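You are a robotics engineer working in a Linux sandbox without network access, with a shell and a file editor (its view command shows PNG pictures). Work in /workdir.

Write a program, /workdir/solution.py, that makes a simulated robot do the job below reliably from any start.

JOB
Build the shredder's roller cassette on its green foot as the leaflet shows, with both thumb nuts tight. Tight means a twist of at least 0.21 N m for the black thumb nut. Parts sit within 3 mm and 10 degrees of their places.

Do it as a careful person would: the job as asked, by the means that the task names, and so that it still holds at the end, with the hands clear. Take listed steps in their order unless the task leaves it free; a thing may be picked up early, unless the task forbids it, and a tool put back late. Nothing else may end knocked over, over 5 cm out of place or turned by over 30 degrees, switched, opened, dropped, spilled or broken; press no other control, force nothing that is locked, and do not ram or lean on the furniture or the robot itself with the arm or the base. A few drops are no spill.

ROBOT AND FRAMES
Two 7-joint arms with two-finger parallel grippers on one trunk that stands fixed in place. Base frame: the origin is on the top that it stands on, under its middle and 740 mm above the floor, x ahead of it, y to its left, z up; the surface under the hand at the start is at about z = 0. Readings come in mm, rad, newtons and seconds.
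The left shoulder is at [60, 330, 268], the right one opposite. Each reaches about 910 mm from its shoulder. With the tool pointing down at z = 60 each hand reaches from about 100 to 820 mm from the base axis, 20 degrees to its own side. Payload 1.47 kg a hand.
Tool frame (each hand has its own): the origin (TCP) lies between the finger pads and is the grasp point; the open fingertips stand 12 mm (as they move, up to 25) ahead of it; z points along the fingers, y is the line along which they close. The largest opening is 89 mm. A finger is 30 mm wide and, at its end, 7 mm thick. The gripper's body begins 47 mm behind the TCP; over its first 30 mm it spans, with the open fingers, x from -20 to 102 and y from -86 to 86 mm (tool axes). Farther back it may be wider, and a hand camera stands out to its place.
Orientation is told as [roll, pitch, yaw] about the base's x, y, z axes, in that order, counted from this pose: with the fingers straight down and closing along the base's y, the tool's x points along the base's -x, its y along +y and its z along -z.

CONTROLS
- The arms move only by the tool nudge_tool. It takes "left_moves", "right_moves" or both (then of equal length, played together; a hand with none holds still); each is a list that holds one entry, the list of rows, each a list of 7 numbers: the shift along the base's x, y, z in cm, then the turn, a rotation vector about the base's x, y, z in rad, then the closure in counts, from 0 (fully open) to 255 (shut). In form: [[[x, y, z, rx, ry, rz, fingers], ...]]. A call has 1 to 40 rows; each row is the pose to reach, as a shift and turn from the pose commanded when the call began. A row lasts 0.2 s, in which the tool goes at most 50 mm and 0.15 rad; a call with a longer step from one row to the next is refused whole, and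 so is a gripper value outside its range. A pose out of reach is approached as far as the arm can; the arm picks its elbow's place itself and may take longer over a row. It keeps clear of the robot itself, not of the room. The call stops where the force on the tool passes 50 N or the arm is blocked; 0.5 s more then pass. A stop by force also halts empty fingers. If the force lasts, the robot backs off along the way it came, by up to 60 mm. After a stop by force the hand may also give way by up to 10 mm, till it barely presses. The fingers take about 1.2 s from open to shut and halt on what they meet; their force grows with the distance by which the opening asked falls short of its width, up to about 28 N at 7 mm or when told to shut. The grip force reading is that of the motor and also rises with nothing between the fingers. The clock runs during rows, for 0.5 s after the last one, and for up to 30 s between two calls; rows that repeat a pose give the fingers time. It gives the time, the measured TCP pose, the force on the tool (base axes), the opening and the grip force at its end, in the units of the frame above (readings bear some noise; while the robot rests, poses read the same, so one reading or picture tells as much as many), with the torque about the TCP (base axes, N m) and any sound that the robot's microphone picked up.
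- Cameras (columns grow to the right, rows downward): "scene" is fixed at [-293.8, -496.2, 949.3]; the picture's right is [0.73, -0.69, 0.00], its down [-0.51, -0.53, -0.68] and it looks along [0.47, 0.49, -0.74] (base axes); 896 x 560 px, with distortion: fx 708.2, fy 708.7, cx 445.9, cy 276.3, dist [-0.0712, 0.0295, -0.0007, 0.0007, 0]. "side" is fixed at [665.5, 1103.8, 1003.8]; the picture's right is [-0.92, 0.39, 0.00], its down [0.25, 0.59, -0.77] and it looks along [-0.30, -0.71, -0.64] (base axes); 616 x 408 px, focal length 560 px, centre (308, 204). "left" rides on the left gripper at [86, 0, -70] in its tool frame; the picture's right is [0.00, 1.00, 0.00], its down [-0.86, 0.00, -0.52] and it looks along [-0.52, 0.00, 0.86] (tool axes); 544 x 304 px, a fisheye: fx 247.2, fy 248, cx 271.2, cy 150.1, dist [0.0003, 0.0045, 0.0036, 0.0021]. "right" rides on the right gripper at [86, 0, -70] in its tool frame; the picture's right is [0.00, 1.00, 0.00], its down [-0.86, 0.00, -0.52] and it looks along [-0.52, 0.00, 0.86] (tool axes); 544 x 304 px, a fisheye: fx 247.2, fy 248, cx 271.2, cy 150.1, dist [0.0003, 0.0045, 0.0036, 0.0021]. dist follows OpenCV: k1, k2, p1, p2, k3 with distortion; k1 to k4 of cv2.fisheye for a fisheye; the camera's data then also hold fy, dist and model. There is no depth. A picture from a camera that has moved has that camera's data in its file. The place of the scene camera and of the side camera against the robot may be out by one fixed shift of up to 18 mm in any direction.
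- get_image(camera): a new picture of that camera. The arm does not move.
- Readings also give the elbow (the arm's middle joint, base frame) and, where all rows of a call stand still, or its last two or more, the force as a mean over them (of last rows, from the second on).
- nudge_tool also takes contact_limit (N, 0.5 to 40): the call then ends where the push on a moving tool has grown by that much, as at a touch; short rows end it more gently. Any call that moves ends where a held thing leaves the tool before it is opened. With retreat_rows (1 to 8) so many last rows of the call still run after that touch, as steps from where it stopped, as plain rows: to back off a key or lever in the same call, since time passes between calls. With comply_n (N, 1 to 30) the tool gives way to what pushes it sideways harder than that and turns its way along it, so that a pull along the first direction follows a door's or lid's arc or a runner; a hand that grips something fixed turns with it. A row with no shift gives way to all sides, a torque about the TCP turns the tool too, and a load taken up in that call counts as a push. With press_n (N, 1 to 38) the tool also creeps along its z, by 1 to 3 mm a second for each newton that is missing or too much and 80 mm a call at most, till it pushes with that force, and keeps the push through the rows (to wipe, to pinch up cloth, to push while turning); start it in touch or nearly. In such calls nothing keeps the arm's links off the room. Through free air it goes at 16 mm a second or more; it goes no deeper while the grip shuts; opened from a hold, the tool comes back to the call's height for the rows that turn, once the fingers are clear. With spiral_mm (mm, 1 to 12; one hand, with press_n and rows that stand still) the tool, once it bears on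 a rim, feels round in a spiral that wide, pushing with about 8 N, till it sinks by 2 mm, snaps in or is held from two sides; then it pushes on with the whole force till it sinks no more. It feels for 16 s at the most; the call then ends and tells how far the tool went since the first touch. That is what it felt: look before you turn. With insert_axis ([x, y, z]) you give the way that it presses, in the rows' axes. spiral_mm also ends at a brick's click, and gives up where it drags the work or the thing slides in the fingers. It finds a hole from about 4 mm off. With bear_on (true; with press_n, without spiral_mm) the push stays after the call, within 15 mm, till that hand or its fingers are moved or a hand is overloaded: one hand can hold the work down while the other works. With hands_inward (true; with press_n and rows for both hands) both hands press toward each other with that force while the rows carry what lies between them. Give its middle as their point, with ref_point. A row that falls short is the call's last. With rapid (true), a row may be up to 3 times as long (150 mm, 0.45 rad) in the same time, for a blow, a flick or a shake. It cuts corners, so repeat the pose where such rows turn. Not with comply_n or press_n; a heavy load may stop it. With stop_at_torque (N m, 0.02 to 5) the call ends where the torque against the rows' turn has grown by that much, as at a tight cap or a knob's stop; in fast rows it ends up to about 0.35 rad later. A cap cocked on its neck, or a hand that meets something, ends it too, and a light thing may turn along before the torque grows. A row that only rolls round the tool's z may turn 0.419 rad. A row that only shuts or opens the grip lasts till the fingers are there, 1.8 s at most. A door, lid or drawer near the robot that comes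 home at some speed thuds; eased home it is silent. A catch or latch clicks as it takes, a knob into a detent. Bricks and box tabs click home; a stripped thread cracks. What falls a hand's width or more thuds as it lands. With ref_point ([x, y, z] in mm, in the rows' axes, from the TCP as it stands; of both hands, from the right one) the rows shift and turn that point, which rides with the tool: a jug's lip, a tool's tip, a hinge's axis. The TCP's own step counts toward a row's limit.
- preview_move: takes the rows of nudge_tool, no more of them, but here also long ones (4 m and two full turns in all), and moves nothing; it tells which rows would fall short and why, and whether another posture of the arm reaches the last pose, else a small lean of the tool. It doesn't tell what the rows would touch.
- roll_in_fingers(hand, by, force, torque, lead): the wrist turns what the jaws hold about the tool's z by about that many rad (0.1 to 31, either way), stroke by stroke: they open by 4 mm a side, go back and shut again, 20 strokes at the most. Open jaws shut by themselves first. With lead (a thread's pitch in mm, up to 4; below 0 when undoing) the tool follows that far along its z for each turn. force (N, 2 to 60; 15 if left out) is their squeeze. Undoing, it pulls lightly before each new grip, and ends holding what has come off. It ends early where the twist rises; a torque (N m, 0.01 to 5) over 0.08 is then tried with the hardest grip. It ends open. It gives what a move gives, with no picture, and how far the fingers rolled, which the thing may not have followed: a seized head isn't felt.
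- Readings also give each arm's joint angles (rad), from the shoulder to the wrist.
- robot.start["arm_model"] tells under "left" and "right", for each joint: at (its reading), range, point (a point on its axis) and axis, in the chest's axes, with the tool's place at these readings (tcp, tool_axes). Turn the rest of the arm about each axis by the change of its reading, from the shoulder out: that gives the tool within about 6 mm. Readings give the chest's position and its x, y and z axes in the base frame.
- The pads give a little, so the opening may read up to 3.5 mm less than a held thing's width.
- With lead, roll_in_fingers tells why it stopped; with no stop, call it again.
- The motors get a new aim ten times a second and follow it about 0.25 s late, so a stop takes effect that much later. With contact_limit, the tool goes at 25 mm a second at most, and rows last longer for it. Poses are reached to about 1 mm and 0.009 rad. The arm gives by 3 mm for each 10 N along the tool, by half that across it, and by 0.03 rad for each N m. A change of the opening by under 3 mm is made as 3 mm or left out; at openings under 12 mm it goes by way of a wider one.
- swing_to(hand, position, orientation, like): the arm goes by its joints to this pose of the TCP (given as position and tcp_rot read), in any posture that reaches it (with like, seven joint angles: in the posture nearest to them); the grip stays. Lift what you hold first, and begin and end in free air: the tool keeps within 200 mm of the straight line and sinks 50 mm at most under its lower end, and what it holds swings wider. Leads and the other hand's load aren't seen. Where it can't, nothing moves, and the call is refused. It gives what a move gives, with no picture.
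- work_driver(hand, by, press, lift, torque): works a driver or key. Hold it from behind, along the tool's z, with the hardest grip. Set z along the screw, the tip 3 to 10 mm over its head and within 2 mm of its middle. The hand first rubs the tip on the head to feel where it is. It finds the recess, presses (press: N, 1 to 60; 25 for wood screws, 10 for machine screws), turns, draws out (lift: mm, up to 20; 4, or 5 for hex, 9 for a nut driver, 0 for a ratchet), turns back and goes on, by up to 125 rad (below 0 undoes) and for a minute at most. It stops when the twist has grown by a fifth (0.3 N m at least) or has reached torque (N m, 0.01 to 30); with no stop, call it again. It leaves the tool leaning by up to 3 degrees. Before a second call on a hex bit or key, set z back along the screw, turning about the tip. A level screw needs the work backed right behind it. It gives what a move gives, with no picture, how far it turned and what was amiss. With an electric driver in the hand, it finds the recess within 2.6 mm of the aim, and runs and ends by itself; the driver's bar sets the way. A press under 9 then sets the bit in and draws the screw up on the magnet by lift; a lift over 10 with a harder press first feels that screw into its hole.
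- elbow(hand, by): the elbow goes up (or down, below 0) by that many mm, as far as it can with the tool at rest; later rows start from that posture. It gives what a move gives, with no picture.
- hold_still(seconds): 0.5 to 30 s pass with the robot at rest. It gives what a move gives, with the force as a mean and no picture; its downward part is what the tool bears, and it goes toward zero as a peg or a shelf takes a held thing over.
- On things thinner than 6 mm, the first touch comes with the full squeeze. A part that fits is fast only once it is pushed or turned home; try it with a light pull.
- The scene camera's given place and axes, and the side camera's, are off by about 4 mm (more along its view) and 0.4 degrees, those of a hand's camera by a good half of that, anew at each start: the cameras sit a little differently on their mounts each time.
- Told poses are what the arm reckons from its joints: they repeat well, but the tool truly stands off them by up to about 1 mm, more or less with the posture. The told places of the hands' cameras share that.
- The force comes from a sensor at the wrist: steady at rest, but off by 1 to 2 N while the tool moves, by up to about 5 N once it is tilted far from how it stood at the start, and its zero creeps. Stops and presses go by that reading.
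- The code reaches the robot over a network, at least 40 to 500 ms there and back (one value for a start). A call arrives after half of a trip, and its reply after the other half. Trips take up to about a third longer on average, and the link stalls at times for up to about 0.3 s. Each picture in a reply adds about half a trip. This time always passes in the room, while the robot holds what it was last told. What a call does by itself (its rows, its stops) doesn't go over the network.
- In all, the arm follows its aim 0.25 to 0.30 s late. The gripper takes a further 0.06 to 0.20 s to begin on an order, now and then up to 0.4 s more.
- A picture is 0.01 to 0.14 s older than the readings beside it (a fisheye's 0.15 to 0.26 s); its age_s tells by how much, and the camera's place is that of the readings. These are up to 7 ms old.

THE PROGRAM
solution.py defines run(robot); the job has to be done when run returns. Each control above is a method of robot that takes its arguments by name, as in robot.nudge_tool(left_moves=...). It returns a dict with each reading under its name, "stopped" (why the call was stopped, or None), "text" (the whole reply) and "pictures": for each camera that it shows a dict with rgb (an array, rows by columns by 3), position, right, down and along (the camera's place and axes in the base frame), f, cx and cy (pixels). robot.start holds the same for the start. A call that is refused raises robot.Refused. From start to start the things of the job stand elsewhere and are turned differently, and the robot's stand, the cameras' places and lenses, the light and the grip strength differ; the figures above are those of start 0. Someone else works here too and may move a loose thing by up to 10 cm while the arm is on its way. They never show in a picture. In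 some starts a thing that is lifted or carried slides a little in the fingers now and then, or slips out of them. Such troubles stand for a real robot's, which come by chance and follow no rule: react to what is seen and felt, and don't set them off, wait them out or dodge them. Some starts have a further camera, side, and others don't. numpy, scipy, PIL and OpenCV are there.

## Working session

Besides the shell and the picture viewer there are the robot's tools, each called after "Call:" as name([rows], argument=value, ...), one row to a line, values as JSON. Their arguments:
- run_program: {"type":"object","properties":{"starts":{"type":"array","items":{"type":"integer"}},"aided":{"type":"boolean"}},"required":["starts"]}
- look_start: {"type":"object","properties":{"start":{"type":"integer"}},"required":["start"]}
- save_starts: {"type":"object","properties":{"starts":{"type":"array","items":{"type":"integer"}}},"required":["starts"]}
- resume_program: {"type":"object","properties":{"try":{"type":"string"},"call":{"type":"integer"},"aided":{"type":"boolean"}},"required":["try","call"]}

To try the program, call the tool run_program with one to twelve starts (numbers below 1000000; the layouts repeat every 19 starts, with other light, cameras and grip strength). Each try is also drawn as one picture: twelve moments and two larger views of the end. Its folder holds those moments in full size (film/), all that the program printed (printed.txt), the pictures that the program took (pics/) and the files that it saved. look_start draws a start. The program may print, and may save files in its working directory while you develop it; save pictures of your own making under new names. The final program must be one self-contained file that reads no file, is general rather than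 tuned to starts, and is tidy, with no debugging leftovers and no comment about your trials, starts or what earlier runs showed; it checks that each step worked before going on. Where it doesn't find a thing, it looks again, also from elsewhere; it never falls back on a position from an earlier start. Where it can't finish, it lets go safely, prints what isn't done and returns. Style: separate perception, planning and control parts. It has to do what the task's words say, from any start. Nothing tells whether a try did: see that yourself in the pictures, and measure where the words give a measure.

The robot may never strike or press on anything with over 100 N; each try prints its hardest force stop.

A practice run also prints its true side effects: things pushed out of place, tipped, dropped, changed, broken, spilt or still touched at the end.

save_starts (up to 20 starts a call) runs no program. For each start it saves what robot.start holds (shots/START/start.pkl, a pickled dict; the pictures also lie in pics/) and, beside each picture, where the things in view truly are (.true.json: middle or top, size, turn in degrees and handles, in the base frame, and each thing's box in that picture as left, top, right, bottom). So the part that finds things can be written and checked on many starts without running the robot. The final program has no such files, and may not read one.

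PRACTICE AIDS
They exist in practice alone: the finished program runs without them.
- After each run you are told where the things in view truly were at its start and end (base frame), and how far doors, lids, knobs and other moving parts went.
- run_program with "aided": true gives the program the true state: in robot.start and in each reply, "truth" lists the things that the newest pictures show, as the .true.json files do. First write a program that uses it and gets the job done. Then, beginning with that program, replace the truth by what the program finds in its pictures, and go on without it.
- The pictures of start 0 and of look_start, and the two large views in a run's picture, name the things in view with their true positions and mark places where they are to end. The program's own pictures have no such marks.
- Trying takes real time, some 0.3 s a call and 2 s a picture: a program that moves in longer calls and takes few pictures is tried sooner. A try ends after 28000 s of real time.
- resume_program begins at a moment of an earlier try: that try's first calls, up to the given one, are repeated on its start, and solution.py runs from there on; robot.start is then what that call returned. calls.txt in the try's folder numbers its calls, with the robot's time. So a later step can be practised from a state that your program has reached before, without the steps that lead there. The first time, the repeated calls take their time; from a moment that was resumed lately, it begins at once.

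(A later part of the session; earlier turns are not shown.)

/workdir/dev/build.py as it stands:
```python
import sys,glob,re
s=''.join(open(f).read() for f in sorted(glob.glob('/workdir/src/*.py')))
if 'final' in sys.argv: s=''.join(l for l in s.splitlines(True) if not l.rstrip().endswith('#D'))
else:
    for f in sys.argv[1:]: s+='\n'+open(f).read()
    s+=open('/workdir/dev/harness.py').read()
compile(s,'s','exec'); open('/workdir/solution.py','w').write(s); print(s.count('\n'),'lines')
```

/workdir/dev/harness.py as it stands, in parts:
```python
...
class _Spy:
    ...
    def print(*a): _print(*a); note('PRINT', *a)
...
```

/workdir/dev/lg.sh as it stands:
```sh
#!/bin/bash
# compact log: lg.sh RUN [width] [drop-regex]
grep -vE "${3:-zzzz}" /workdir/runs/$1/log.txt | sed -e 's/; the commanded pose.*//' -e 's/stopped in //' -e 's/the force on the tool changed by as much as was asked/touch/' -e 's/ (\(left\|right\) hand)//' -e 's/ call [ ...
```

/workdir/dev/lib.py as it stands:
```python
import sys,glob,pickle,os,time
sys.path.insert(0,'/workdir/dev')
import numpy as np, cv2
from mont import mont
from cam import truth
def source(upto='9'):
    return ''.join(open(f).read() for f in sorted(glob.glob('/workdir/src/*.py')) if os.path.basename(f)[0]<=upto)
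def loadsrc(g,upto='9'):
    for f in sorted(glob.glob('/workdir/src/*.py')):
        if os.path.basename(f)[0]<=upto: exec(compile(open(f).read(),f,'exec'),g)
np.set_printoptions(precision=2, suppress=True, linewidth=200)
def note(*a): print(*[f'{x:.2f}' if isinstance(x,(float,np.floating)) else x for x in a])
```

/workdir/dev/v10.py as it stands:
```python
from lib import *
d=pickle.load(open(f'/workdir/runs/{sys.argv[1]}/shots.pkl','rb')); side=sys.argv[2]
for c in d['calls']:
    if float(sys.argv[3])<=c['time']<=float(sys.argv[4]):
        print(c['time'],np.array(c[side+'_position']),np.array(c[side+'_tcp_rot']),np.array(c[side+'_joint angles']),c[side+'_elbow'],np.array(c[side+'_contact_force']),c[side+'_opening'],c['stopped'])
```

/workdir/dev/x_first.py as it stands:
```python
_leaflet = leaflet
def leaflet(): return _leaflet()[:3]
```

```bash
cd /workdir && for s in 3 7 15 2 9 10; do echo "== $s"; bash dev/lg.sh 026_start$s 900 "KNOWN|closer|grip|in hand|parked" | grep "STEP gear cover" | sed 's/tcp \[[^]]*\]//g;s/PRINT The cas.*//' ; done 2>&1
```

```text
== 3
STEP gear cover 0 31 188.10|#30| truth black gear cover [359.0, -282.0, 4.0] -101.00 0 | carry 26 55.30|#31| truth black gear cover [331.0, 49.0, 137.0] -90.00 0 | lowered 54.07 [0.2 -0.7 0.2 0 0]|#32| truth black gear cover [330.0, 50.0, 35.0] -90.00 0 | on pins 0.98 1.00 0.37 0.06|
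== 7
STEP gear cover 0 31 171.30|#25|PRINT Trying again, as the left hand did not get where it was sent (None).
STEP gear cover 0 31 181.50|#26|#27| on pins 0.54 0.04 1.85 0.04|#28| carry 17 59.40| stop 107 row 10: touch|#29| truth black gear cover [282.0, 51.0, 4.0] -165.00 0 | carry 17 66.72|#30| truth black gear cover [338.0, 227.0, 137.0] -135.00 1 | lowered 53.45 [-0.1 -0.2 0.2 0 0.01]|#31| truth black gear cover [339.0, 226.0, 41.0] -135.00 4 | on pins 0.70 1.00 6.13 -4.15|HANGS 6.13| stop 127 row 6: touch| pressed left [284.62 171.1 66.12 3.93 0.6] [-0.02 0.3 13.58 0 0] [-0.4 0 0.4]|#32| truth black gear cover [339.0, 226.0, 35.0] -135.00 0 | on pins 0.85 1.00 0.23 -0.07|
== 15
STEP gear cover 0 31 251.10|#30| truth black gear cover [280.0, -162.0, 4.0] 13.00 0 | carry 27 55.30|#31| truth black gear cover [331.0, 149.0, 137.0] 90.00 0 | stop 130 row 11: touch| spiral 48.26 [2.9 -0.9 3.3]| lowered 48.26 [-0.8 -1. -5.5 0 0.03]|#32| truth black gear cover [330.0, 150.0, 42.0] 90.00 4 | on pins 0.94 1.00 6.80 4.15|HANGS 6.80| pressed left [330.83 228.17 66.8 1.57 0.6] [0.37 0.13 1.6 0 0] [-1.9 0.9 4.6]|#33| truth black gear cover [330.0, 150.0, 35.0] 90.00 0 | on pins 0.87 0.98 -0.04 -0.14|
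== 2
STEP gear cover 0 31 231.20|#35| truth black gear cover [120.0, -93.0, 4.0] -91.00 0 | carry 19 66.72|#36| truth black gear cover [281.0, 101.0, 137.0] -90.00 0 | lowered 54.08 [-0.3 0.2 0.6 0 0]|#37| truth black gear cover [280.0, 100.0, 43.0] -90.00 4 | on pins 0.89 1.00 7.63 -3.98|HANGS 7.63| pressed right [280.27 22.03 67.63 -1.57 0.6] [0.03 -0.23 0.37 0 0] [0.9 -0.3 2.2]|#38| truth black gear cover [280.0, 100.0, 35.0] -90.00 0 | on pins 0.76 1.00 1.46 0.01|
== 9
STEP gear cover 0 31 191.40|#30| carry 36 54.80|#31| stop 115 row 10: touch| spiral 48.14 [-1.2 0.5 8.2]| lowered 48.14 [-0.4 -3.9 -5.9 -0.02 0.03]|#32| truth black gear cover [330.0, 50.0, 49.0] 90.00 4 | on pins 0.72 1.00 13.18 4.19|HANGS 13.18| pressed left [330.03 129.12 73.18 1.57 0.6] [0.67 0.18 -0.08 0 0.01] [0.8 0.1 0.8]|#33| truth black gear cover [330.0, 50.0, 35.0] 90.00 0 | on pins 0.98 1.00 -0.56 0.02|
== 10
STEP gear cover 0 31 213.00|#29| truth black gear cover [201.0, -104.0, 4.0] -119.00 0 | carry 20 55.40|#30| truth black gear cover [280.0, 149.0, 137.0] -90.00 0 | lowered 53.36 [0 -0.1 -0.4 0 0]|#31| truth black gear cover [280.0, 150.0, 41.0] -90.00 4 | on pins 0.87 0.96 5.89 -4.06|HANGS 5.89| pressed right [279.84 70.06 66. -1.57 0.6] [0.66 0.74 2.1 0 -0.01] [-0.1 -2.6 6.2]|#32| truth black gear cover [280.0, 151.0, 35.0] -90.00 0 | on pins 0.93 1.00 -0.12 0.09|
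```

```bash
cd /workdir; python3 dev/build.py
```

```text
1523 lines
```

Call:
run_program(starts=[2,3,5,7,9,10,11,12,13,14,15,16], aided=true)

```text
start 2: the program ran to its end; ended at 1244 s after 661 calls; force stops 0; side effects: none; picture: runs/027_start2/film.png
truly, at the start (base frame, mm): cream gear middle [215.0, 315.0, 6.0], turned 169.0 degrees; cream gear middle [192.0, 532.0, 6.0], turned -143.0 degrees; black gear cover middle [120.0, -93.0, 4.0], turned -91.0 degrees; ribbed steel ring middle [104.0, 484.0, 6.0], turned 30.0 degrees; blue spacer middle [228.0, -161.0, 6.0], turned -35.0 degrees; ribbed steel ring middle [348.0, 302.0, 6.0], turned 157.0 degrees; blue spacer middle [399.0, 64.0, 6.0], turned 70.0 degrees; ribbed steel ring middle [401.0, 499.0, 6.0], turned -55.0 degrees; blue spacer middle [233.0, -352.0, 6.0], turned 145.0 degrees; ribbed steel ring middle [394.0, 412.0, 6.0], turned 90.0 degrees; blue spacer middle [276.0, -106.0, 6.0], turned 168.0 degrees; ribbed steel ring middle [197.0, 161.0, 6.0], turned 45.0 degrees; blue spacer middle [510.0, -163.0, 6.0], turned -90.0 degrees; green end plate middle [377.0, -162.0, 5.0], turned -87.0 degrees; bronze bush middle [248.0, -19.0, 9.0], turned 105.0 degrees; bronze bush middle [203.0, -13.0, 9.0], turned 71.0 degrees
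truly, at the end (base frame, mm): cream gear middle [280.0, 78.0, 24.0], turned 160.0 degrees; cream gear middle [280.0, 122.0, 24.0], turned 151.0 degrees; black gear cover middle [280.0, 100.0, 35.0], turned -90.0 degrees; ribbed steel ring middle [280.0, 122.0, 89.0], turned -33.0 degrees; blue spacer middle [279.0, 122.0, 56.0], turned -20.0 degrees; ribbed steel ring middle [280.0, 122.0, 67.0], turned 151.0 degrees; blue spacer middle [280.0, 78.0, 45.0], turned 69.0 degrees; ribbed steel ring middle [280.0, 78.0, 56.0], turned -80.0 degrees; blue spacer middle [280.0, 78.0, 89.0], turned 162.0 degrees; ribbed steel ring middle [280.0, 122.0, 45.0], turned 90.0 degrees; blue spacer middle [280.0, 78.0, 67.0], turned -164.0 degrees; ribbed steel ring middle [280.0, 78.0, 78.0], turned 99.0 degrees; blue spacer middle [280.0, 122.0, 78.0], turned 90.0 degrees; green end plate middle [280.0, 100.0, 101.0], turned -90.0 degrees; bronze bush middle [280.0, 78.0, 106.0], turned 116.0 degrees; bronze bush middle [280.0, 122.0, 106.0], turned -48.0 degrees
Trying again, as the left hand did not get where it was sent (stopped in row 15 (left hand): the held thing left the tool; the commanded pose is now the measured one).
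A thumb nut is tightened to 0.24 N m.
A thumb nut is tightened to 0.29 N m.
The cassette is built and both thumb nuts are tight.
sim 1244 s, real 1333 s, cpu 87 s, 661 calls, 87 pics

start 3: the program ran to its end; ended at 1212 s after 633 calls; force stops 0; side effects: none; picture: runs/027_start3/film.png
truly, at the start (base frame, mm): cream gear middle [241.0, 199.0, 6.0], turned -145.0 degrees; cream gear middle [296.0, 406.0, 6.0], turned 98.0 degrees; black gear cover middle [359.0, -282.0, 4.0], turned -101.0 degrees; ribbed steel ring middle [286.0, 486.0, 6.0], turned -93.0 degrees; blue spacer middle [102.0, -208.0, 6.0], turned 49.0 degrees; ribbed steel ring middle [418.0, 227.0, 6.0], turned 43.0 degrees; blue spacer middle [162.0, -107.0, 6.0], turned 89.0 degrees; ribbed steel ring middle [99.0, 193.0, 6.0], turned -136.0 degrees; blue spacer middle [391.0, -133.0, 6.0], turned 28.0 degrees; ribbed steel ring middle [448.0, 396.0, 6.0], turned -78.0 degrees; blue spacer middle [163.0, 42.0, 6.0], turned -80.0 degrees; ribbed steel ring middle [607.0, 295.0, 6.0], turned -102.0 degrees; blue spacer middle [425.0, -18.0, 6.0], turned -156.0 degrees; green end plate middle [511.0, -323.0, 5.0], turned -96.0 degrees; bronze bush middle [192.0, 303.0, 9.0], turned 106.0 degrees; bronze bush middle [478.0, 19.0, 9.0], turned -37.0 degrees
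truly, at the end (base frame, mm): cream gear middle [330.0, 28.0, 24.0], turned -139.0 degrees; cream gear middle [330.0, 72.0, 24.0], turned 89.0 degrees; black gear cover middle [330.0, 50.0, 35.0], turned -90.0 degrees; ribbed steel ring middle [330.0, 72.0, 67.0], turned -151.0 degrees; blue spacer middle [330.0, 29.0, 89.0], turned 47.0 degrees; ribbed steel ring middle [330.0, 72.0, 45.0], turned 29.0 degrees; blue spacer middle [330.0, 72.0, 78.0], turned 90.0 degrees; ribbed steel ring middle [330.0, 72.0, 89.0], turned -151.0 degrees; blue spacer middle [330.0, 72.0, 56.0], turned 29.0 degrees; ribbed steel ring middle [330.0, 28.0, 56.0], turned -79.0 degrees; blue spacer middle [330.0, 28.0, 45.0], turned -64.0 degrees; ribbed steel ring middle [330.0, 28.0, 78.0], turned 101.0 degrees; blue spacer middle [330.0, 28.0, 67.0], turned -156.0 degrees; green end plate middle [330.0, 50.0, 101.0], turned -90.0 degrees; bronze bush middle [330.0, 28.0, 106.0], turned 76.0 degrees; bronze bush middle [330.0, 72.0, 106.0], turned -67.0 degrees
Trying again, as the fingers did not get down to the gear cover.
A thumb nut is tightened to 0.29 N m.
A thumb nut is tightened to 0.27 N m.
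The cassette is built and both thumb nuts are tight.
sim 1212 s, real 1277 s, cpu 81 s, 633 calls, 88 pics

start 5: the program ran to its end; ended at 1990 s after 1253 calls; force stops 0; side effects: none; picture: runs/027_start5/film.png
truly, at the start (base frame, mm): cream gear middle [434.0, 398.0, 6.0], turned 132.0 degrees; cream gear middle [244.0, 457.0, 6.0], turned -157.0 degrees; black gear cover middle [171.0, -43.0, 4.0], turned 6.0 degrees; ribbed steel ring middle [556.0, 412.0, 6.0], turned 172.0 degrees; blue spacer middle [479.0, -68.0, 6.0], turned 16.0 degrees; ribbed steel ring middle [392.0, -110.0, 6.0], turned -102.0 degrees; blue spacer middle [116.0, -257.0, 6.0], turned 13.0 degrees; ribbed steel ring middle [254.0, 326.0, 6.0], turned 60.0 degrees; blue spacer middle [507.0, 5.0, 6.0], turned -171.0 degrees; ribbed steel ring middle [153.0, 152.0, 6.0], turned 119.0 degrees; blue spacer middle [434.0, -221.0, 6.0], turned 122.0 degrees; ribbed steel ring middle [366.0, 235.0, 6.0], turned 134.0 degrees; blue spacer middle [378.0, -357.0, 6.0], turned -155.0 degrees; green end plate middle [551.0, -286.0, 5.0], turned 107.0 degrees; bronze bush middle [224.0, 35.0, 9.0], turned -76.0 degrees; bronze bush middle [411.0, 77.0, 9.0], turned 169.0 degrees
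truly, at the end (base frame, mm): cream gear middle [330.0, 72.0, 24.0], turned 91.0 degrees; cream gear middle [330.0, 28.0, 24.0], turned 160.0 degrees; black gear cover middle [330.0, 50.0, 35.0], turned 90.0 degrees; ribbed steel ring middle [330.0, 72.0, 67.0], turned 90.0 degrees; blue spacer middle [330.0, 71.0, 56.0], turned 45.0 degrees; ribbed steel ring middle [330.0, 72.0, 45.0], turned -90.0 degrees; blue spacer middle [330.0, 28.0, 89.0], turned 36.0 degrees; ribbed steel ring middle [330.0, 28.0, 78.0], turned 38.0 degrees; blue spacer middle [330.0, 72.0, 78.0], turned 156.0 degrees; ribbed steel ring middle [330.0, 72.0, 89.0], turned 150.0 degrees; blue spacer middle [331.0, 28.0, 67.0], turned 121.0 degrees; ribbed steel ring middle [330.0, 28.0, 56.0], turned 99.0 degrees; blue spacer middle [330.0, 28.0, 45.0], turned -136.0 degrees; green end plate middle [330.0, 50.0, 101.0], turned 90.0 degrees; bronze bush middle [330.0, 72.0, 106.0], turned -106.0 degrees; bronze bush middle [330.0, 28.0, 106.0], turned -101.0 degrees
Trying again, as the ring is no longer where it was.
Trying again, as the thumb nut is not tight on the end plate.
Trying again, as the thumb nut is not tight on the end plate.
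Trying again, as the thumb nut is not tight on the end plate.
Trying again, as the thumb nut is not tight on the end plate.
Trying again, as the thumb nut is not tight on the end plate.
Trying again, as the thumb nut is not tight on the end plate.
Trying again, as the thumb nut is not tight on the end plate.
Trying again, as the thumb nut is not tight on the end plate.
Not done, as the thumb nut could not be seated. Still to be fitted: thumb nut, thumb nut.
sim 1990 s, real 2467 s, cpu 122 s, 1253 calls, 112 pics

start 7: the program ran to its end; ended at 320 s after 173 calls; force stops 0; side effects: none; picture: runs/027_start7/film.png
truly, at the start (base frame, mm): cream gear middle [447.0, 406.0, 6.0], turned 132.0 degrees; cream gear middle [652.0, 267.0, 6.0], turned 133.0 degrees; black gear cover middle [11.0, 174.0, 4.0], turned 141.0 degrees; ribbed steel ring middle [488.0, 582.0, 6.0], turned 61.0 degrees; blue spacer middle [56.0, -101.0, 6.0], turned -13.0 degrees; ribbed steel ring middle [312.0, 534.0, 6.0], turned -35.0 degrees; blue spacer middle [218.0, 295.0, 6.0], turned 121.0 degrees; ribbed steel ring middle [610.0, 395.0, 6.0], turned 94.0 degrees; blue spacer middle [158.0, 166.0, 6.0], turned -92.0 degrees; ribbed steel ring middle [642.0, 553.0, 6.0], turned -98.0 degrees; blue spacer middle [200.0, 119.0, 6.0], turned -63.0 degrees; ribbed steel ring middle [283.0, 351.0, 6.0], turned 160.0 degrees; blue spacer middle [131.0, -2.0, 6.0], turned 134.0 degrees; green end plate middle [240.0, -176.0, 5.0], turned -44.0 degrees; bronze bush middle [559.0, 442.0, 9.0], turned 121.0 degrees; bronze bush middle [371.0, 387.0, 9.0], turned 166.0 degrees
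truly, at the end (base frame, mm): cream gear middle [355.0, 242.0, 24.0], turned 42.0 degrees; cream gear middle [324.0, 211.0, 35.0], turned 55.0 degrees; black gear cover middle [11.0, 174.0, 4.0], turned 141.0 degrees; ribbed steel ring middle [488.0, 582.0, 6.0], turned 61.0 degrees; blue spacer middle [56.0, -101.0, 6.0], turned -13.0 degrees; ribbed steel ring middle [312.0, 534.0, 6.0], turned -35.0 degrees; blue spacer middle [218.0, 295.0, 6.0], turned 121.0 degrees; ribbed steel ring middle [610.0, 395.0, 6.0], turned 94.0 degrees; blue spacer middle [158.0, 166.0, 6.0], turned -92.0 degrees; ribbed steel ring middle [642.0, 553.0, 6.0], turned -98.0 degrees; blue spacer middle [200.0, 119.0, 6.0], turned -63.0 degrees; ribbed steel ring middle [283.0, 351.0, 6.0], turned 160.0 degrees; blue spacer middle [131.0, -2.0, 6.0], turned 134.0 degrees; green end plate middle [240.0, -176.0, 5.0], turned -44.0 degrees; bronze bush middle [559.0, 442.0, 9.0], turned 121.0 degrees; bronze bush middle [371.0, 387.0, 9.0], turned 166.0 degrees
Trying again, as the gear hangs above its seat, too far down for the fingers.
Trying again, as the gear hangs above its seat, too far down for the fingers.
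Trying again, as the gear hangs above its seat, too far down for the fingers.
Trying again, as the gear hangs above its seat, too far down for the fingers.
Trying again, as the gear hangs above its seat, too far down for the fingers.
Trying again, as the gear hangs above its seat, too far down for the fingers.
Trying again, as the gear hangs above its seat, too far down for the fingers.
Trying again, as the gear hangs above its seat, too far down for the fingers.
Not done, as the gear could not be seated. Still to be fitted: gear, gear cover, ring, spacer, ring, spacer, ring, spacer, ring, spacer, ring, spacer, end plate, bush, bush, thumb nut, thumb nut.
sim 320 s, real 344 s, cpu 60 s, 173 calls, 53 pics

start 9: the program ran to its end; ended at 325 s after 192 calls; force stops 0; side effects: none; picture: runs/027_start9/film.png
truly, at the start (base frame, mm): cream gear middle [424.0, 57.0, 6.0], turned 40.0 degrees; cream gear middle [408.0, 169.0, 6.0], turned -82.0 degrees; black gear cover middle [247.0, -298.0, 4.0], turned -46.0 degrees; ribbed steel ring middle [187.0, 122.0, 6.0], turned 114.0 degrees; blue spacer middle [424.0, -42.0, 6.0], turned -99.0 degrees; ribbed steel ring middle [406.0, 434.0, 6.0], turned 98.0 degrees; blue spacer middle [447.0, -373.0, 6.0], turned 28.0 degrees; ribbed steel ring middle [488.0, 145.0, 6.0], turned -109.0 degrees; blue spacer middle [185.0, -161.0, 6.0], turned -123.0 degrees; ribbed steel ring middle [199.0, 293.0, 6.0], turned 37.0 degrees; blue spacer middle [488.0, -43.0, 6.0], turned -7.0 degrees; ribbed steel ring middle [501.0, 311.0, 6.0], turned 29.0 degrees; blue spacer middle [390.0, -350.0, 6.0], turned 134.0 degrees; green end plate middle [565.0, -227.0, 5.0], turned -55.0 degrees; bronze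 bush middle [345.0, 269.0, 9.0], turned -175.0 degrees; bronze bush middle [227.0, 218.0, 9.0], turned -38.0 degrees
truly, at the end (base frame, mm): cream gear middle [330.0, 72.0, 24.0], turned 88.0 degrees; cream gear middle [330.0, 28.0, 35.0], turned -140.0 degrees; black gear cover middle [247.0, -298.0, 4.0], turned -46.0 degrees; ribbed steel ring middle [187.0, 122.0, 6.0], turned 114.0 degrees; blue spacer middle [424.0, -42.0, 6.0], turned -99.0 degrees; ribbed steel ring middle [406.0, 434.0, 6.0], turned 98.0 degrees; blue spacer middle [447.0, -373.0, 6.0], turned 28.0 degrees; ribbed steel ring middle [488.0, 145.0, 6.0], turned -109.0 degrees; blue spacer middle [185.0, -161.0, 6.0], turned -123.0 degrees; ribbed steel ring middle [199.0, 293.0, 6.0], turned 37.0 degrees; blue spacer middle [488.0, -43.0, 6.0], turned -7.0 degrees; ribbed steel ring middle [501.0, 311.0, 6.0], turned 29.0 degrees; blue spacer middle [390.0, -350.0, 6.0], turned 134.0 degrees; green end plate middle [565.0, -227.0, 5.0], turned -55.0 degrees; bronze bush middle [345.0, 269.0, 9.0], turned -175.0 degrees; bronze bush middle [227.0, 218.0, 9.0], turned -38.0 degrees
Trying again, as the gear hangs above its seat, too far down for the fingers.
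Trying again, as the gear hangs above its seat, too far down for the fingers.
Trying again, as the gear hangs above its seat, too far down for the fingers.
Trying again, as the gear hangs above its seat, too far down for the fingers.
Trying again, as the gear hangs above its seat, too far down for the fingers.
Trying again, as the gear hangs above its seat, too far down for the fingers.
Trying again, as the gear hangs above its seat, too far down for the fingers.
Trying again, as the gear hangs above its seat, too far down for the fingers.
Not done, as the gear could not be seated. Still to be fitted: gear, gear cover, ring, spacer, ring, spacer, ring, spacer, ring, spacer, ring, spacer, end plate, bush, bush, thumb nut, thumb nut.
sim 325 s, real 385 s, cpu 71 s, 192 calls, 58 pics

start 10: the program ran to its end; ended at 704 s after 474 calls; force stops 0; side effects: none; picture: runs/027_start10/film.png
truly, at the start (base frame, mm): cream gear middle [151.0, 70.0, 6.0], turned 124.0 degrees; cream gear middle [229.0, 359.0, 6.0], turned 5.0 degrees; black gear cover middle [201.0, -104.0, 4.0], turned -119.0 degrees; ribbed steel ring middle [155.0, 205.0, 6.0], turned 115.0 degrees; blue spacer middle [219.0, -277.0, 6.0], turned 132.0 degrees; ribbed steel ring middle [338.0, 331.0, 6.0], turned -165.0 degrees; blue spacer middle [378.0, 248.0, 6.0], turned 159.0 degrees; ribbed steel ring middle [448.0, 239.0, 6.0], turned -72.0 degrees; blue spacer middle [235.0, -342.0, 6.0], turned -123.0 degrees; ribbed steel ring middle [301.0, 465.0, 6.0], turned -144.0 degrees; blue spacer middle [380.0, 83.0, 6.0], turned -116.0 degrees; ribbed steel ring middle [171.0, 528.0, 6.0], turned 152.0 degrees; blue spacer middle [327.0, -134.0, 6.0], turned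 -85.0 degrees; green end plate middle [410.0, -173.0, 5.0], turned 75.0 degrees; bronze bush middle [412.0, 148.0, 9.0], turned -176.0 degrees; bronze bush middle [474.0, 49.0, 9.0], turned 146.0 degrees
truly, at the end (base frame, mm): cream gear middle [280.0, 172.0, 24.0], turned 150.0 degrees; cream gear middle [280.0, 128.0, 24.0], turned 40.0 degrees; black gear cover middle [280.0, 150.0, 35.0], turned -90.0 degrees; ribbed steel ring middle [280.0, 128.0, 78.0], turned 102.0 degrees; blue spacer middle [280.0, 172.0, 78.0], turned 167.0 degrees; ribbed steel ring middle [280.0, 128.0, 56.0], turned 162.0 degrees; blue spacer middle [280.0, 128.0, 67.0], turned 160.0 degrees; ribbed steel ring middle [280.0, 172.0, 67.0], turned -28.0 degrees; blue spacer middle [235.0, -342.0, 6.0], turned -123.0 degrees; ribbed steel ring middle [280.0, 172.0, 45.0], turned 150.0 degrees; blue spacer middle [280.0, 172.0, 56.0], turned -117.0 degrees; ribbed steel ring middle [171.0, 528.0, 6.0], turned 152.0 degrees; blue spacer middle [280.0, 128.0, 45.0], turned -86.0 degrees; green end plate middle [410.0, -173.0, 5.0], turned 75.0 degrees; bronze bush middle [412.0, 148.0, 9.0], turned -176.0 degrees; bronze bush middle [474.0, 49.0, 9.0], turned 146.0 degrees
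Trying again, as no ring can be reached.
Trying again, as no ring can be reached.
Trying again, as no ring can be reached.
Trying again, as no ring can be reached.
Trying again, as no ring can be reached.
Trying again, as no ring can be reached.
Trying again, as no ring can be reached.
Trying again, as no ring can be reached.
Not done, as the ring could not be seated. Still to be fitted: ring, spacer, end plate, bush, bush, thumb nut, thumb nut.
sim 704 s, real 696 s, cpu 76 s, 474 calls, 79 pics

start 11: the program ran to its end; ended at 338 s after 192 calls; force stops 0; side effects: none; picture: runs/027_start11/film.png
truly, at the start (base frame, mm): cream gear middle [271.0, -39.0, 6.0], turned 114.0 degrees; cream gear middle [135.0, -163.0, 6.0], turned 34.0 degrees; black gear cover middle [175.0, -514.0, 4.0], turned 28.0 degrees; ribbed steel ring middle [139.0, -5.0, 6.0], turned 100.0 degrees; blue spacer middle [487.0, -200.0, 6.0], turned -95.0 degrees; ribbed steel ring middle [456.0, -347.0, 6.0], turned -172.0 degrees; blue spacer middle [179.0, -267.0, 6.0], turned 87.0 degrees; ribbed steel ring middle [235.0, 66.0, 6.0], turned 78.0 degrees; blue spacer middle [336.0, -616.0, 6.0], turned -77.0 degrees; ribbed steel ring middle [367.0, 69.0, 6.0], turned -13.0 degrees; blue spacer middle [280.0, -678.0, 6.0], turned 103.0 degrees; ribbed steel ring middle [612.0, 40.0, 6.0], turned -172.0 degrees; blue spacer middle [167.0, -347.0, 6.0], turned 34.0 degrees; green end plate middle [459.0, -592.0, 5.0], turned -108.0 degrees; bronze bush middle [334.0, -505.0, 9.0], turned -150.0 degrees; bronze bush middle [442.0, -38.0, 9.0], turned 74.0 degrees
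truly, at the end (base frame, mm): cream gear middle [330.0, -228.0, 24.0], turned 93.0 degrees; cream gear middle [330.0, -272.0, 35.0], turned 40.0 degrees; black gear cover middle [175.0, -514.0, 4.0], turned 28.0 degrees; ribbed steel ring middle [139.0, -5.0, 6.0], turned 100.0 degrees; blue spacer middle [487.0, -200.0, 6.0], turned -95.0 degrees; ribbed steel ring middle [456.0, -347.0, 6.0], turned -172.0 degrees; blue spacer middle [179.0, -267.0, 6.0], turned 87.0 degrees; ribbed steel ring middle [235.0, 66.0, 6.0], turned 78.0 degrees; blue spacer middle [336.0, -616.0, 6.0], turned -77.0 degrees; ribbed steel ring middle [367.0, 69.0, 6.0], turned -13.0 degrees; blue spacer middle [280.0, -678.0, 6.0], turned 103.0 degrees; ribbed steel ring middle [612.0, 40.0, 6.0], turned -172.0 degrees; blue spacer middle [167.0, -347.0, 6.0], turned 34.0 degrees; green end plate middle [459.0, -592.0, 5.0], turned -108.0 degrees; bronze bush middle [334.0, -505.0, 9.0], turned -150.0 degrees; bronze bush middle [442.0, -38.0, 9.0], turned 74.0 degrees
Trying again, as the gear hangs above its seat, too far down for the fingers.
Trying again, as the gear hangs above its seat, too far down for the fingers.
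Trying again, as the gear hangs above its seat, too far down for the fingers.
Trying again, as the gear hangs above its seat, too far down for the fingers.
Trying again, as the gear hangs above its seat, too far down for the fingers.
Trying again, as the gear hangs above its seat, too far down for the fingers.
Trying again, as the gear hangs above its seat, too far down for the fingers.
Trying again, as the gear hangs above its seat, too far down for the fingers.
Not done, as the gear could not be seated. Still to be fitted: gear, gear cover, ring, spacer, ring, spacer, ring, spacer, ring, spacer, ring, spacer, end plate, bush, bush, thumb nut, thumb nut.
sim 338 s, real 365 s, cpu 63 s, 192 calls, 57 pics

start 12: the program ran to its end; ended at 1174 s after 598 calls; force stops 0; side effects: none; picture: runs/027_start12/film.png
truly, at the start (base frame, mm): cream gear middle [498.0, 121.0, 6.0], turned -84.0 degrees; cream gear middle [251.0, 391.0, 6.0], turned 151.0 degrees; black gear cover middle [137.0, -132.0, 4.0], turned -103.0 degrees; ribbed steel ring middle [404.0, 423.0, 6.0], turned -82.0 degrees; blue spacer middle [227.0, -1.0, 6.0], turned 167.0 degrees; ribbed steel ring middle [94.0, 228.0, 6.0], turned 54.0 degrees; blue spacer middle [261.0, -257.0, 6.0], turned -159.0 degrees; ribbed steel ring middle [556.0, 410.0, 6.0], turned -81.0 degrees; blue spacer middle [368.0, -384.0, 6.0], turned -158.0 degrees; ribbed steel ring middle [234.0, 247.0, 6.0], turned 104.0 degrees; blue spacer middle [288.0, -314.0, 6.0], turned 138.0 degrees; ribbed steel ring middle [417.0, 270.0, 6.0], turned 125.0 degrees; blue spacer middle [401.0, -216.0, 6.0], turned 63.0 degrees; green end plate middle [457.0, -83.0, 5.0], turned 61.0 degrees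; bronze bush middle [422.0, 102.0, 9.0], turned 30.0 degrees; bronze bush middle [302.0, -111.0, 9.0], turned 90.0 degrees
truly, at the end (base frame, mm): cream gear middle [330.0, 72.0, 24.0], turned -30.0 degrees; cream gear middle [330.0, 28.0, 24.0], turned 40.0 degrees; black gear cover middle [330.0, 50.0, 35.0], turned -90.0 degrees; ribbed steel ring middle [330.0, 72.0, 67.0], turned -89.0 degrees; blue spacer middle [330.0, 71.0, 56.0], turned 172.0 degrees; ribbed steel ring middle [330.0, 72.0, 89.0], turned 90.0 degrees; blue spacer middle [330.0, 28.0, 89.0], turned -167.0 degrees; ribbed steel ring middle [330.0, 28.0, 56.0], turned -79.0 degrees; blue spacer middle [330.0, 28.0, 67.0], turned -143.0 degrees; ribbed steel ring middle [330.0, 28.0, 78.0], turned 98.0 degrees; blue spacer middle [330.0, 72.0, 78.0], turned 138.0 degrees; ribbed steel ring middle [330.0, 72.0, 45.0], turned 90.0 degrees; blue spacer middle [330.0, 28.0, 45.0], turned 91.0 degrees; green end plate middle [330.0, 50.0, 101.0], turned 90.0 degrees; bronze bush middle [330.0, 28.0, 106.0], turned 90.0 degrees; bronze bush middle [330.0, 72.0, 106.0], turned 60.0 degrees
Trying again, as the left hand did not get where it was sent (stopped in row 16 (left hand): the held thing left the tool; the commanded pose is now the measured one).
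Trying again, as the fingers missed the spacer.
Trying again, as the right hand did not get where it was sent (stopped in row 8 (right hand): the held thing left the tool; the commanded pose is now the measured one).
A thumb nut is tightened to 0.27 N m.
A thumb nut is tightened to 0.27 N m.
The cassette is built and both thumb nuts are tight.
sim 1174 s, real 1191 s, cpu 87 s, 598 calls, 96 pics

start 13: the program ran to its end; ended at 981 s after 545 calls; force stops 0; side effects: none; picture: runs/027_start13/film.png
truly, at the start (base frame, mm): cream gear middle [446.0, 66.0, 6.0], turned -172.0 degrees; cream gear middle [152.0, 454.0, 6.0], turned -161.0 degrees; black gear cover middle [111.0, -73.0, 4.0], turned 94.0 degrees; ribbed steel ring middle [304.0, 293.0, 6.0], turned -122.0 degrees; blue spacer middle [510.0, -372.0, 6.0], turned 26.0 degrees; ribbed steel ring middle [219.0, 150.0, 6.0], turned -20.0 degrees; blue spacer middle [324.0, -330.0, 6.0], turned -68.0 degrees; ribbed steel ring middle [230.0, 26.0, 6.0], turned 136.0 degrees; blue spacer middle [517.0, -184.0, 6.0], turned -60.0 degrees; ribbed steel ring middle [353.0, 538.0, 6.0], turned 81.0 degrees; blue spacer middle [433.0, 133.0, 6.0], turned 148.0 degrees; ribbed steel ring middle [517.0, 359.0, 6.0], turned -77.0 degrees; blue spacer middle [290.0, -128.0, 6.0], turned 86.0 degrees; green end plate middle [448.0, -187.0, 5.0], turned 86.0 degrees; bronze bush middle [278.0, 440.0, 9.0], turned -170.0 degrees; bronze bush middle [465.0, 210.0, 9.0], turned 54.0 degrees
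truly, at the end (base frame, mm): cream gear middle [330.0, 122.0, 24.0], turned -150.0 degrees; cream gear middle [330.0, 78.0, 24.0], turned 159.0 degrees; black gear cover middle [330.0, 100.0, 35.0], turned 90.0 degrees; ribbed steel ring middle [330.0, 78.0, 56.0], turned -139.0 degrees; blue spacer middle [330.0, 78.0, 67.0], turned 42.0 degrees; ribbed steel ring middle [330.0, 122.0, 45.0], turned -30.0 degrees; blue spacer middle [330.0, 122.0, 56.0], turned -53.0 degrees; ribbed steel ring middle [330.0, 122.0, 67.0], turned 89.0 degrees; blue spacer middle [329.0, 122.0, 78.0], turned 30.0 degrees; ribbed steel ring middle [330.0, 78.0, 78.0], turned 158.0 degrees; blue spacer middle [330.0, 78.0, 45.0], turned 105.0 degrees; ribbed steel ring middle [330.0, 122.0, 88.0], turned -90.0 degrees; blue spacer middle [330.0, 78.0, 89.0], turned 64.0 degrees; green end plate middle [330.0, 100.0, 101.0], turned 90.0 degrees; bronze bush middle [469.0, 106.0, 9.0], turned -149.0 degrees; bronze bush middle [330.0, 122.0, 106.0], turned 54.0 degrees
Trying again, as the left hand did not get where it was sent (stopped in row 6 (left hand): the held thing left the tool; the commanded pose is now the measured one).
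Trying again, as the left hand did not get where it was sent (stopped in row 29 (left hand): the held thing left the tool; the commanded pose is now the measured one).
Trying again, as the right hand did not get where it was sent (stopped in row 21 (right hand): the held thing left the tool; the commanded pose is now the measured one).
Trying again, as the left hand did not get where it was sent (stopped in row 18 (left hand): the held thing left the tool; the commanded pose is now the measured one).
Trying again, as the fingers missed the bush.
Trying again, as the fingers missed the bush.
Trying again, as the fingers missed the bush.
Trying again, as the fingers missed the bush.
Trying again, as the bush is no longer where it was.
Trying again, as the fingers missed the bush.
Trying again, as the fingers missed the bush.
Not done, as the bush could not be seated. Still to be fitted: bush, thumb nut, thumb nut.
sim 981 s, real 927 s, cpu 109 s, 545 calls, 112 pics

start 14: the program ran to its end; ended at 1138 s after 600 calls; force stops 0; side effects: none; picture: runs/027_start14/film.png
truly, at the start (base frame, mm): cream gear middle [135.0, 202.0, 6.0], turned -95.0 degrees; cream gear middle [369.0, 450.0, 6.0], turned -138.0 degrees; black gear cover middle [313.0, -76.0, 4.0], turned -79.0 degrees; ribbed steel ring middle [483.0, 284.0, 6.0], turned -80.0 degrees; blue spacer middle [110.0, 38.0, 6.0], turned -177.0 degrees; ribbed steel ring middle [315.0, 325.0, 6.0], turned 44.0 degrees; blue spacer middle [167.0, 93.0, 6.0], turned 24.0 degrees; ribbed steel ring middle [252.0, 419.0, 6.0], turned 160.0 degrees; blue spacer middle [358.0, -296.0, 6.0], turned -88.0 degrees; ribbed steel ring middle [475.0, 550.0, 6.0], turned -144.0 degrees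; blue spacer middle [134.0, -146.0, 6.0], turned 4.0 degrees; ribbed steel ring middle [484.0, 463.0, 6.0], turned -3.0 degrees; blue spacer middle [229.0, -246.0, 6.0], turned -173.0 degrees; green end plate middle [561.0, -140.0, 5.0], turned 24.0 degrees; bronze bush middle [249.0, 151.0, 9.0], turned 146.0 degrees; bronze bush middle [498.0, 375.0, 9.0], turned -12.0 degrees
truly, at the end (base frame, mm): cream gear middle [330.0, 128.0, 24.0], turned -140.0 degrees; cream gear middle [330.0, 172.0, 24.0], turned 151.0 degrees; black gear cover middle [330.0, 150.0, 35.0], turned -90.0 degrees; ribbed steel ring middle [330.0, 128.0, 78.0], turned -19.0 degrees; blue spacer middle [331.0, 172.0, 78.0], turned -157.0 degrees; ribbed steel ring middle [330.0, 172.0, 67.0], turned -29.0 degrees; blue spacer middle [331.0, 128.0, 45.0], turned 23.0 degrees; ribbed steel ring middle [330.0, 172.0, 89.0], turned 92.0 degrees; blue spacer middle [329.0, 172.0, 56.0], turned -68.0 degrees; ribbed steel ring middle [330.0, 128.0, 56.0], turned 161.0 degrees; blue spacer middle [330.0, 128.0, 67.0], turned -1.0 degrees; ribbed steel ring middle [330.0, 172.0, 45.0], turned -33.0 degrees; blue spacer middle [330.0, 128.0, 89.0], turned -175.0 degrees; green end plate middle [330.0, 150.0, 101.0], turned 90.0 degrees; bronze bush middle [330.0, 128.0, 106.0], turned -140.0 degrees; bronze bush middle [330.0, 172.0, 106.0], turned -135.0 degrees
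Trying again, as the fingers missed the gear.
A thumb nut is tightened to 0.27 N m.
A thumb nut is tightened to 0.27 N m.
The cassette is built and both thumb nuts are tight.
sim 1138 s, real 1196 s, cpu 88 s, 600 calls, 88 pics

start 15: the program ran to its end; ended at 1201 s after 535 calls; force stops 0; side effects: none; picture: runs/027_start15/film.png
truly, at the start (base frame, mm): cream gear middle [278.0, -32.0, 6.0], turned 127.0 degrees; cream gear middle [222.0, 248.0, 6.0], turned 2.0 degrees; black gear cover middle [280.0, -162.0, 4.0], turned 13.0 degrees; ribbed steel ring middle [335.0, 538.0, 6.0], turned -18.0 degrees; blue spacer middle [492.0, -250.0, 6.0], turned -61.0 degrees; ribbed steel ring middle [197.0, 401.0, 6.0], turned 41.0 degrees; blue spacer middle [484.0, 70.0, 6.0], turned -6.0 degrees; ribbed steel ring middle [353.0, 395.0, 6.0], turned 113.0 degrees; blue spacer middle [216.0, 158.0, 6.0], turned -75.0 degrees; ribbed steel ring middle [471.0, 607.0, 6.0], turned -28.0 degrees; blue spacer middle [435.0, -71.0, 6.0], turned 84.0 degrees; ribbed steel ring middle [483.0, 413.0, 6.0], turned -108.0 degrees; blue spacer middle [496.0, -144.0, 6.0], turned -73.0 degrees; green end plate middle [400.0, 57.0, 5.0], turned 89.0 degrees; bronze bush middle [407.0, 304.0, 9.0], turned 96.0 degrees; bronze bush middle [417.0, 222.0, 9.0], turned 139.0 degrees
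truly, at the end (base frame, mm): cream gear middle [330.0, 172.0, 24.0], turned 89.0 degrees; cream gear middle [330.0, 128.0, 24.0], turned 40.0 degrees; black gear cover middle [330.0, 150.0, 35.0], turned 90.0 degrees; ribbed steel ring middle [330.0, 172.0, 67.0], turned -31.0 degrees; blue spacer middle [330.0, 128.0, 67.0], turned -31.0 degrees; ribbed steel ring middle [330.0, 172.0, 89.0], turned -30.0 degrees; blue spacer middle [330.0, 172.0, 78.0], turned 23.0 degrees; ribbed steel ring middle [330.0, 172.0, 45.0], turned 89.0 degrees; blue spacer middle [330.0, 172.0, 56.0], turned -76.0 degrees; ribbed steel ring middle [330.0, 128.0, 56.0], turned -79.0 degrees; blue spacer middle [331.0, 128.0, 45.0], turned 70.0 degrees; ribbed steel ring middle [330.0, 128.0, 78.0], turned -140.0 degrees; blue spacer middle [330.0, 127.0, 89.0], turned -75.0 degrees; green end plate middle [330.0, 150.0, 101.0], turned 90.0 degrees; bronze bush middle [330.0, 172.0, 106.0], turned 95.0 degrees; bronze bush middle [330.0, 128.0, 106.0], turned 63.0 degrees
A thumb nut is tightened to 0.30 N m.
A thumb nut is tightened to 0.28 N m.
The cassette is built and both thumb nuts are tight.
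sim 1200 s, real 1170 s, cpu 74 s, 535 calls, 82 pics

start 16: the program ran to its end; ended at 1185 s after 552 calls; force stops 0; side effects: none; picture: runs/027_start16/film.png
truly, at the start (base frame, mm): cream gear middle [137.0, 34.0, 6.0], turned 174.0 degrees; cream gear middle [168.0, 350.0, 6.0], turned 36.0 degrees; black gear cover middle [196.0, -297.0, 4.0], turned -73.0 degrees; ribbed steel ring middle [116.0, 476.0, 6.0], turned -121.0 degrees; blue spacer middle [452.0, -80.0, 6.0], turned -21.0 degrees; ribbed steel ring middle [322.0, 281.0, 6.0], turned 173.0 degrees; blue spacer middle [383.0, -93.0, 6.0], turned -23.0 degrees; ribbed steel ring middle [486.0, 418.0, 6.0], turned 166.0 degrees; blue spacer middle [244.0, -80.0, 6.0], turned 174.0 degrees; ribbed steel ring middle [307.0, 423.0, 6.0], turned 68.0 degrees; blue spacer middle [215.0, -142.0, 6.0], turned 17.0 degrees; ribbed steel ring middle [85.0, 168.0, 6.0], turned -34.0 degrees; blue spacer middle [374.0, -34.0, 6.0], turned 125.0 degrees; green end plate middle [417.0, -290.0, 5.0], turned 132.0 degrees; bronze bush middle [401.0, 145.0, 9.0], turned 77.0 degrees; bronze bush middle [356.0, 535.0, 9.0], turned -117.0 degrees
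truly, at the end (base frame, mm): cream gear middle [280.0, 122.0, 24.0], turned -152.0 degrees; cream gear middle [280.0, 78.0, 24.0], turned 40.0 degrees; black gear cover middle [280.0, 100.0, 35.0], turned -90.0 degrees; ribbed steel ring middle [280.0, 78.0, 78.0], turned 161.0 degrees; blue spacer middle [280.0, 78.0, 67.0], turned 11.0 degrees; ribbed steel ring middle [280.0, 78.0, 56.0], turned 162.0 degrees; blue spacer middle [280.0, 122.0, 56.0], turned -23.0 degrees; ribbed steel ring middle [280.0, 122.0, 67.0], turned -150.0 degrees; blue spacer middle [280.0, 78.0, 89.0], turned 159.0 degrees; ribbed steel ring middle [280.0, 122.0, 45.0], turned 30.0 degrees; blue spacer middle [280.0, 122.0, 78.0], turned 17.0 degrees; ribbed steel ring middle [280.0, 122.0, 89.0], turned -32.0 degrees; blue spacer middle [280.0, 78.0, 45.0], turned 130.0 degrees; green end plate middle [280.0, 100.0, 101.0], turned -90.0 degrees; bronze bush middle [280.0, 122.0, 106.0], turned 76.0 degrees; bronze bush middle [280.0, 78.0, 106.0], turned -163.0 degrees
A thumb nut is tightened to 0.26 N m.
A thumb nut is tightened to 0.28 N m.
The cassette is built and both thumb nuts are tight.
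sim 1185 s, real 1178 s, cpu 73 s, 552 calls, 84 pics
```

```bash
cd /workdir
for s in 7 9 11 12 14; do echo "== $s"; bash dev/lg.sh 027_start$s 700 "KNOWN|parked|closer" | grep "STEP gear -22" | head -1| sed 's/tcp \[[^]]*\]//g'; done; echo; grep -h "twist\|stroke True" runs/027_start5/log.txt | head -8 | cut -c1-200;  for s in 2 3 12 14 15 16; do echo $s $(grep -h twist runs/027_start$s/log.txt | python3 -c "
import sys,re
for l in sys.stdin:
    v=list(map(float,re.findall(r'-?\d+\.?\d*',l))); print('(F%.0f max%.2f mean%.2f)'%(v[-1],max(v[1:-1]),sum(v[1:-1])/len(v[1:-1])),end=' ')"); done; bash dev/lg.sh 027_start10 900 "KNOWN" | tail -2 | head -1;  bash dev/lg.sh 027_start13 700 "KNOWN|on pins|parked" | grep "STEP bush" | head -4
```

```text
== 7
STEP gear -22 18 135.80|#22| truth gear [652.0, 267.0, 6.0] 133.00 0 | grip 48.0 22.7 [0.02 0.16 0.71 0 0]| carry 29 57.00|#23| truth gear [324.0, 211.0, 139.0] 55.00 1 | in hand [0.77 0.69 0.69 0.61 0.61] [-0.16 0.24 -0.16 -0.23 -0.06]| lowered 51.44 [0.3 0.3 -0.4 0 0]|#24| truth gear [324.0, 211.0, 35.0] 55.00 4 | on pins 0.98 1.00 10.32 0.13|HANGS 10.32|PRINT Trying again, as the gear hangs above its seat, too far down for the fingers.
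== 9
STEP gear -22 18 155.70|#27| truth gear [408.0, 169.0, 6.0] -82.00 0 | grip 47.9 22.7 [-0.24 0.17 -0.79 0 0]| carry 31 55.50|#28| truth gear [330.0, 29.0, 138.0] 160.00 1 | in hand [0.7 0.62 0.62 0.54 0.54] [0.04 -0.28 0 0.25 0.13]| lowered 53.00 [0.2 -0.1 -0.5 0 0]|#29| truth gear [330.0, 28.0, 35.0] -140.00 3 | on pins 0.97 0.97 10.49 0.13|HANGS 10.49|PRINT Trying again, as the gear hangs above its seat, too far down for the fingers.
== 11
STEP gear -22 18 147.50|#25| truth gear [135.0, -163.0, 6.0] 34.00 0 | grip 48.1 22.4 [-0.15 -0.04 -0.31 0 0]| carry 10 58.70| stop 86 row 10: touch|#26| truth gear [254.0, -52.0, 6.0] 23.00 0 | grip 48.1 22.2 [0.47 0 -0.09 0 0]| carry 20 56.20|#27| truth gear [329.0, -272.0, 139.0] 40.00 1 | in hand [0.8 0.72 0.72 0.64 0.64] [-0.02 -0.21 -0.01 -0.17 -0.07]| stop 101 row 11: touch| lowered 90.99 [0.4 -0.8 38.2 0 0]|#28| truth gear [330.0, -272.0, 35.0] 40.00 4 | on pins 1.00 1.00 10.89 0.16|HANGS 10.89|PRINT Trying again, as the gear hangs above its seat, too far down for the fingers.
== 12
STEP gear -22 18 163.80|#27| truth gear [251.0, 391.0, 6.0] 151.00 0 | grip 48.1 22.6 [0.02 0.52 0.39 0 0]| carry 10 59.40| stop 95 row 10: touch|#28| truth gear [337.0, 523.0, 6.0] 168.00 0 | grip 48.1 22.2 [0.23 0.01 -0.39 0 0]| carry 26 55.90| stop 106 row 16: the held thing left the tool|PRINT Trying again, as the left hand did not get where it was sent (row 16: the held thing left the tool
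== 14
STEP gear -22 18 148.00|#26| grip 39.2 0.0 [0.24 0.59 0.39 0 -0.01]|PRINT Trying again, as the fingers missed the gear.

  stroke True 134.90
  twist -0.02 [0.12 0.13 0.15 0.17 0.18 0.17 0.17 0.12 0.15 0.14 0.21 0.18 0.09 0.17 0.17 0.18 0.21 0.19 0.17 0.13 0.14 0.13 0.17 0.15] 23.2
  twist -0.01 [0.12 0.15 0.13 0.13 0.12 0.16 0.16 0.12 0.12 0.15 0.16 0.2  0.18 0.18 0.15 0.15 0.14 0.17 0.18 0.12 0.1  0.12 0.14 0.16] 22.6
  twist 0.00 [0.21 0.11 0.13 0.13 0.14 0.14 0.14 0.15 0.11 0.12 0.14 0.19 0.17 0.17 0.14 0.16 0.18 0.19 0.17 0.13 0.1  0.12 0.12 0.11] 22.3
  stroke True 138.70
  twist -0.01 [0.19 0.15 0.12 0.1  0.08 0.14 0.15 0.15 0.11 0.07 0.14 0.14 0.2  0.16 0.09 0.15 0.17 0.18 0.18 0.13 0.1  0.06 0.11 0.15] 22.6
  twist -0.01 [0.2  0.15 0.14 0.1  0.11 0.14 0.15 0.15 0.14 0.12 0.15 0.16 0.16 0.13 0.15 0.1  0.15 0.18 0.14 0.14 0.11 0.1  0.1  0.14] 22.5
  twist 0.00 [0.19 0.17 0.11 0.09 0.11 0.13 0.14 0.1  0.13 0.1  0.12 0.15 0.16 0.14 0.14 0.15 0.13 0.15 0.17 0.15 0.09 0.1  0.1  0.07] 23.0
2 (F28 max0.24 mean0.17) (F28 max0.22 mean0.16) (F28 max0.23 mean0.16) (F28 max0.23 mean0.14) (F28 max0.29 mean0.18)
3 (F22 max0.29 mean0.18) (F22 max0.25 mean0.18) (F22 max0.24 mean0.17) (F22 max0.27 mean0.19)
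12 (F28 max0.27 mean0.18) (F28 max0.27 mean0.16)
14 (F28 max0.27 mean0.18) (F28 max0.27 mean0.20)
15 (F28 max0.30 mean0.22) (F28 max0.28 mean0.20)
16 (F28 max0.26 mean0.17) (F28 max0.28 mean0.19)
STEP ring 22 83 660.40|#73| truth ring [280.0, 128.0, 78.0] 102.00 0 tcp [268.3 128.1 229.8]|#74|#75| truth blue spacer [280.0, 172.0, 78.0] 167.00 0 tcp [280.5 171.2 174.7]| on pins 0.39 0.30 3.83 -0.10| preview left hand would fall short: row 18 (row 18: the arm would meet the robot's body; short by 52.0 mm and 0.0 rad; another posture of the arm reaches the last pose)| unreachable left [172.66 527.39 23.22 2.92 0]| preview left hand would fall short: row 18 (row 18: the arm would meet the robot's body; short by 52.0 mm and 0.0 rad; another posture of the arm reaches the last pose)| unreachable left [172.66 527.39 23.22 2.66 0]| preview left hand would fall short: row 19 (row 19: the arm would meet the robot's body; short by 52.0 mm and 0.0 rad; another posture of the arm reaches the last pose)| unreachable left [172.66 527.39 23.22 3.19 0]| preview left hand would fall short: row 18 (
STEP bush 22 97 734.90|#80| truth bronze bush [465.0, 210.0, 9.0] 54.00 0 tcp [464.9 209.1 97.5]| closer [464.79 209.2 0 0 0 0] [464.79 209.2 35.39 1.57 0] 39 1.46| grip 24.0 25.0 [0.41 0.8 -0.59 0 0]| carry 17 66.80|#81| truth bronze bush [331.0, 123.0, 142.0] 53.00 0 tcp [330.7 123. 168.1]| in hand [0.84 0.76 0.76 0.6 0.68] [0.28 -0.34 0.28 0 0.04]| lowered 98.18 [0.4 -0.1 0.18 0 0]|#82| truth bronze bush [330.0, 122.0, 106.0] 54.00 0 tcp [330.1 121.3 175.1]
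STEP bush -22 97 772.50|#83| truth bronze bush [278.0, 440.0, 9.0] -170.00 0 tcp [277.4 440.6 97.7]| closer [278.36 440.21 0 0 0 0] [278.36 440.21 35.39 2.09 0] 39 1.54| grip 24.0 25.4 [-0.66 -0.61 0.21 0 0]| carry 27 67.60| stop 425 row 18: the held thing left the tool|PRINT Trying again, as the left hand did not get where it was sent (row 18: the held thing left the tool
STEP bush -22 97 788.60|#84|#85|#86|#87| closer [467.6 101.64 0 0 0 0] [467.6 101.64 35.39 1.57 0] 39 1.47| grip 16.0 17.3 [-0.2 0.16 -0.29 0.01 0]|PRINT Trying again, as the fingers missed the bush.
STEP bush -22 97 811.00|#88|#89|#90|#91| closer [466.92 109.38 0 0 0 0] [466.92 109.38 35.39 -1.57 0] 39 2.74| grip 16.0 17.2 [-0.12 -0.48 -0.29 0 0.01]|PRINT Trying again, as the fingers missed the bush.
```

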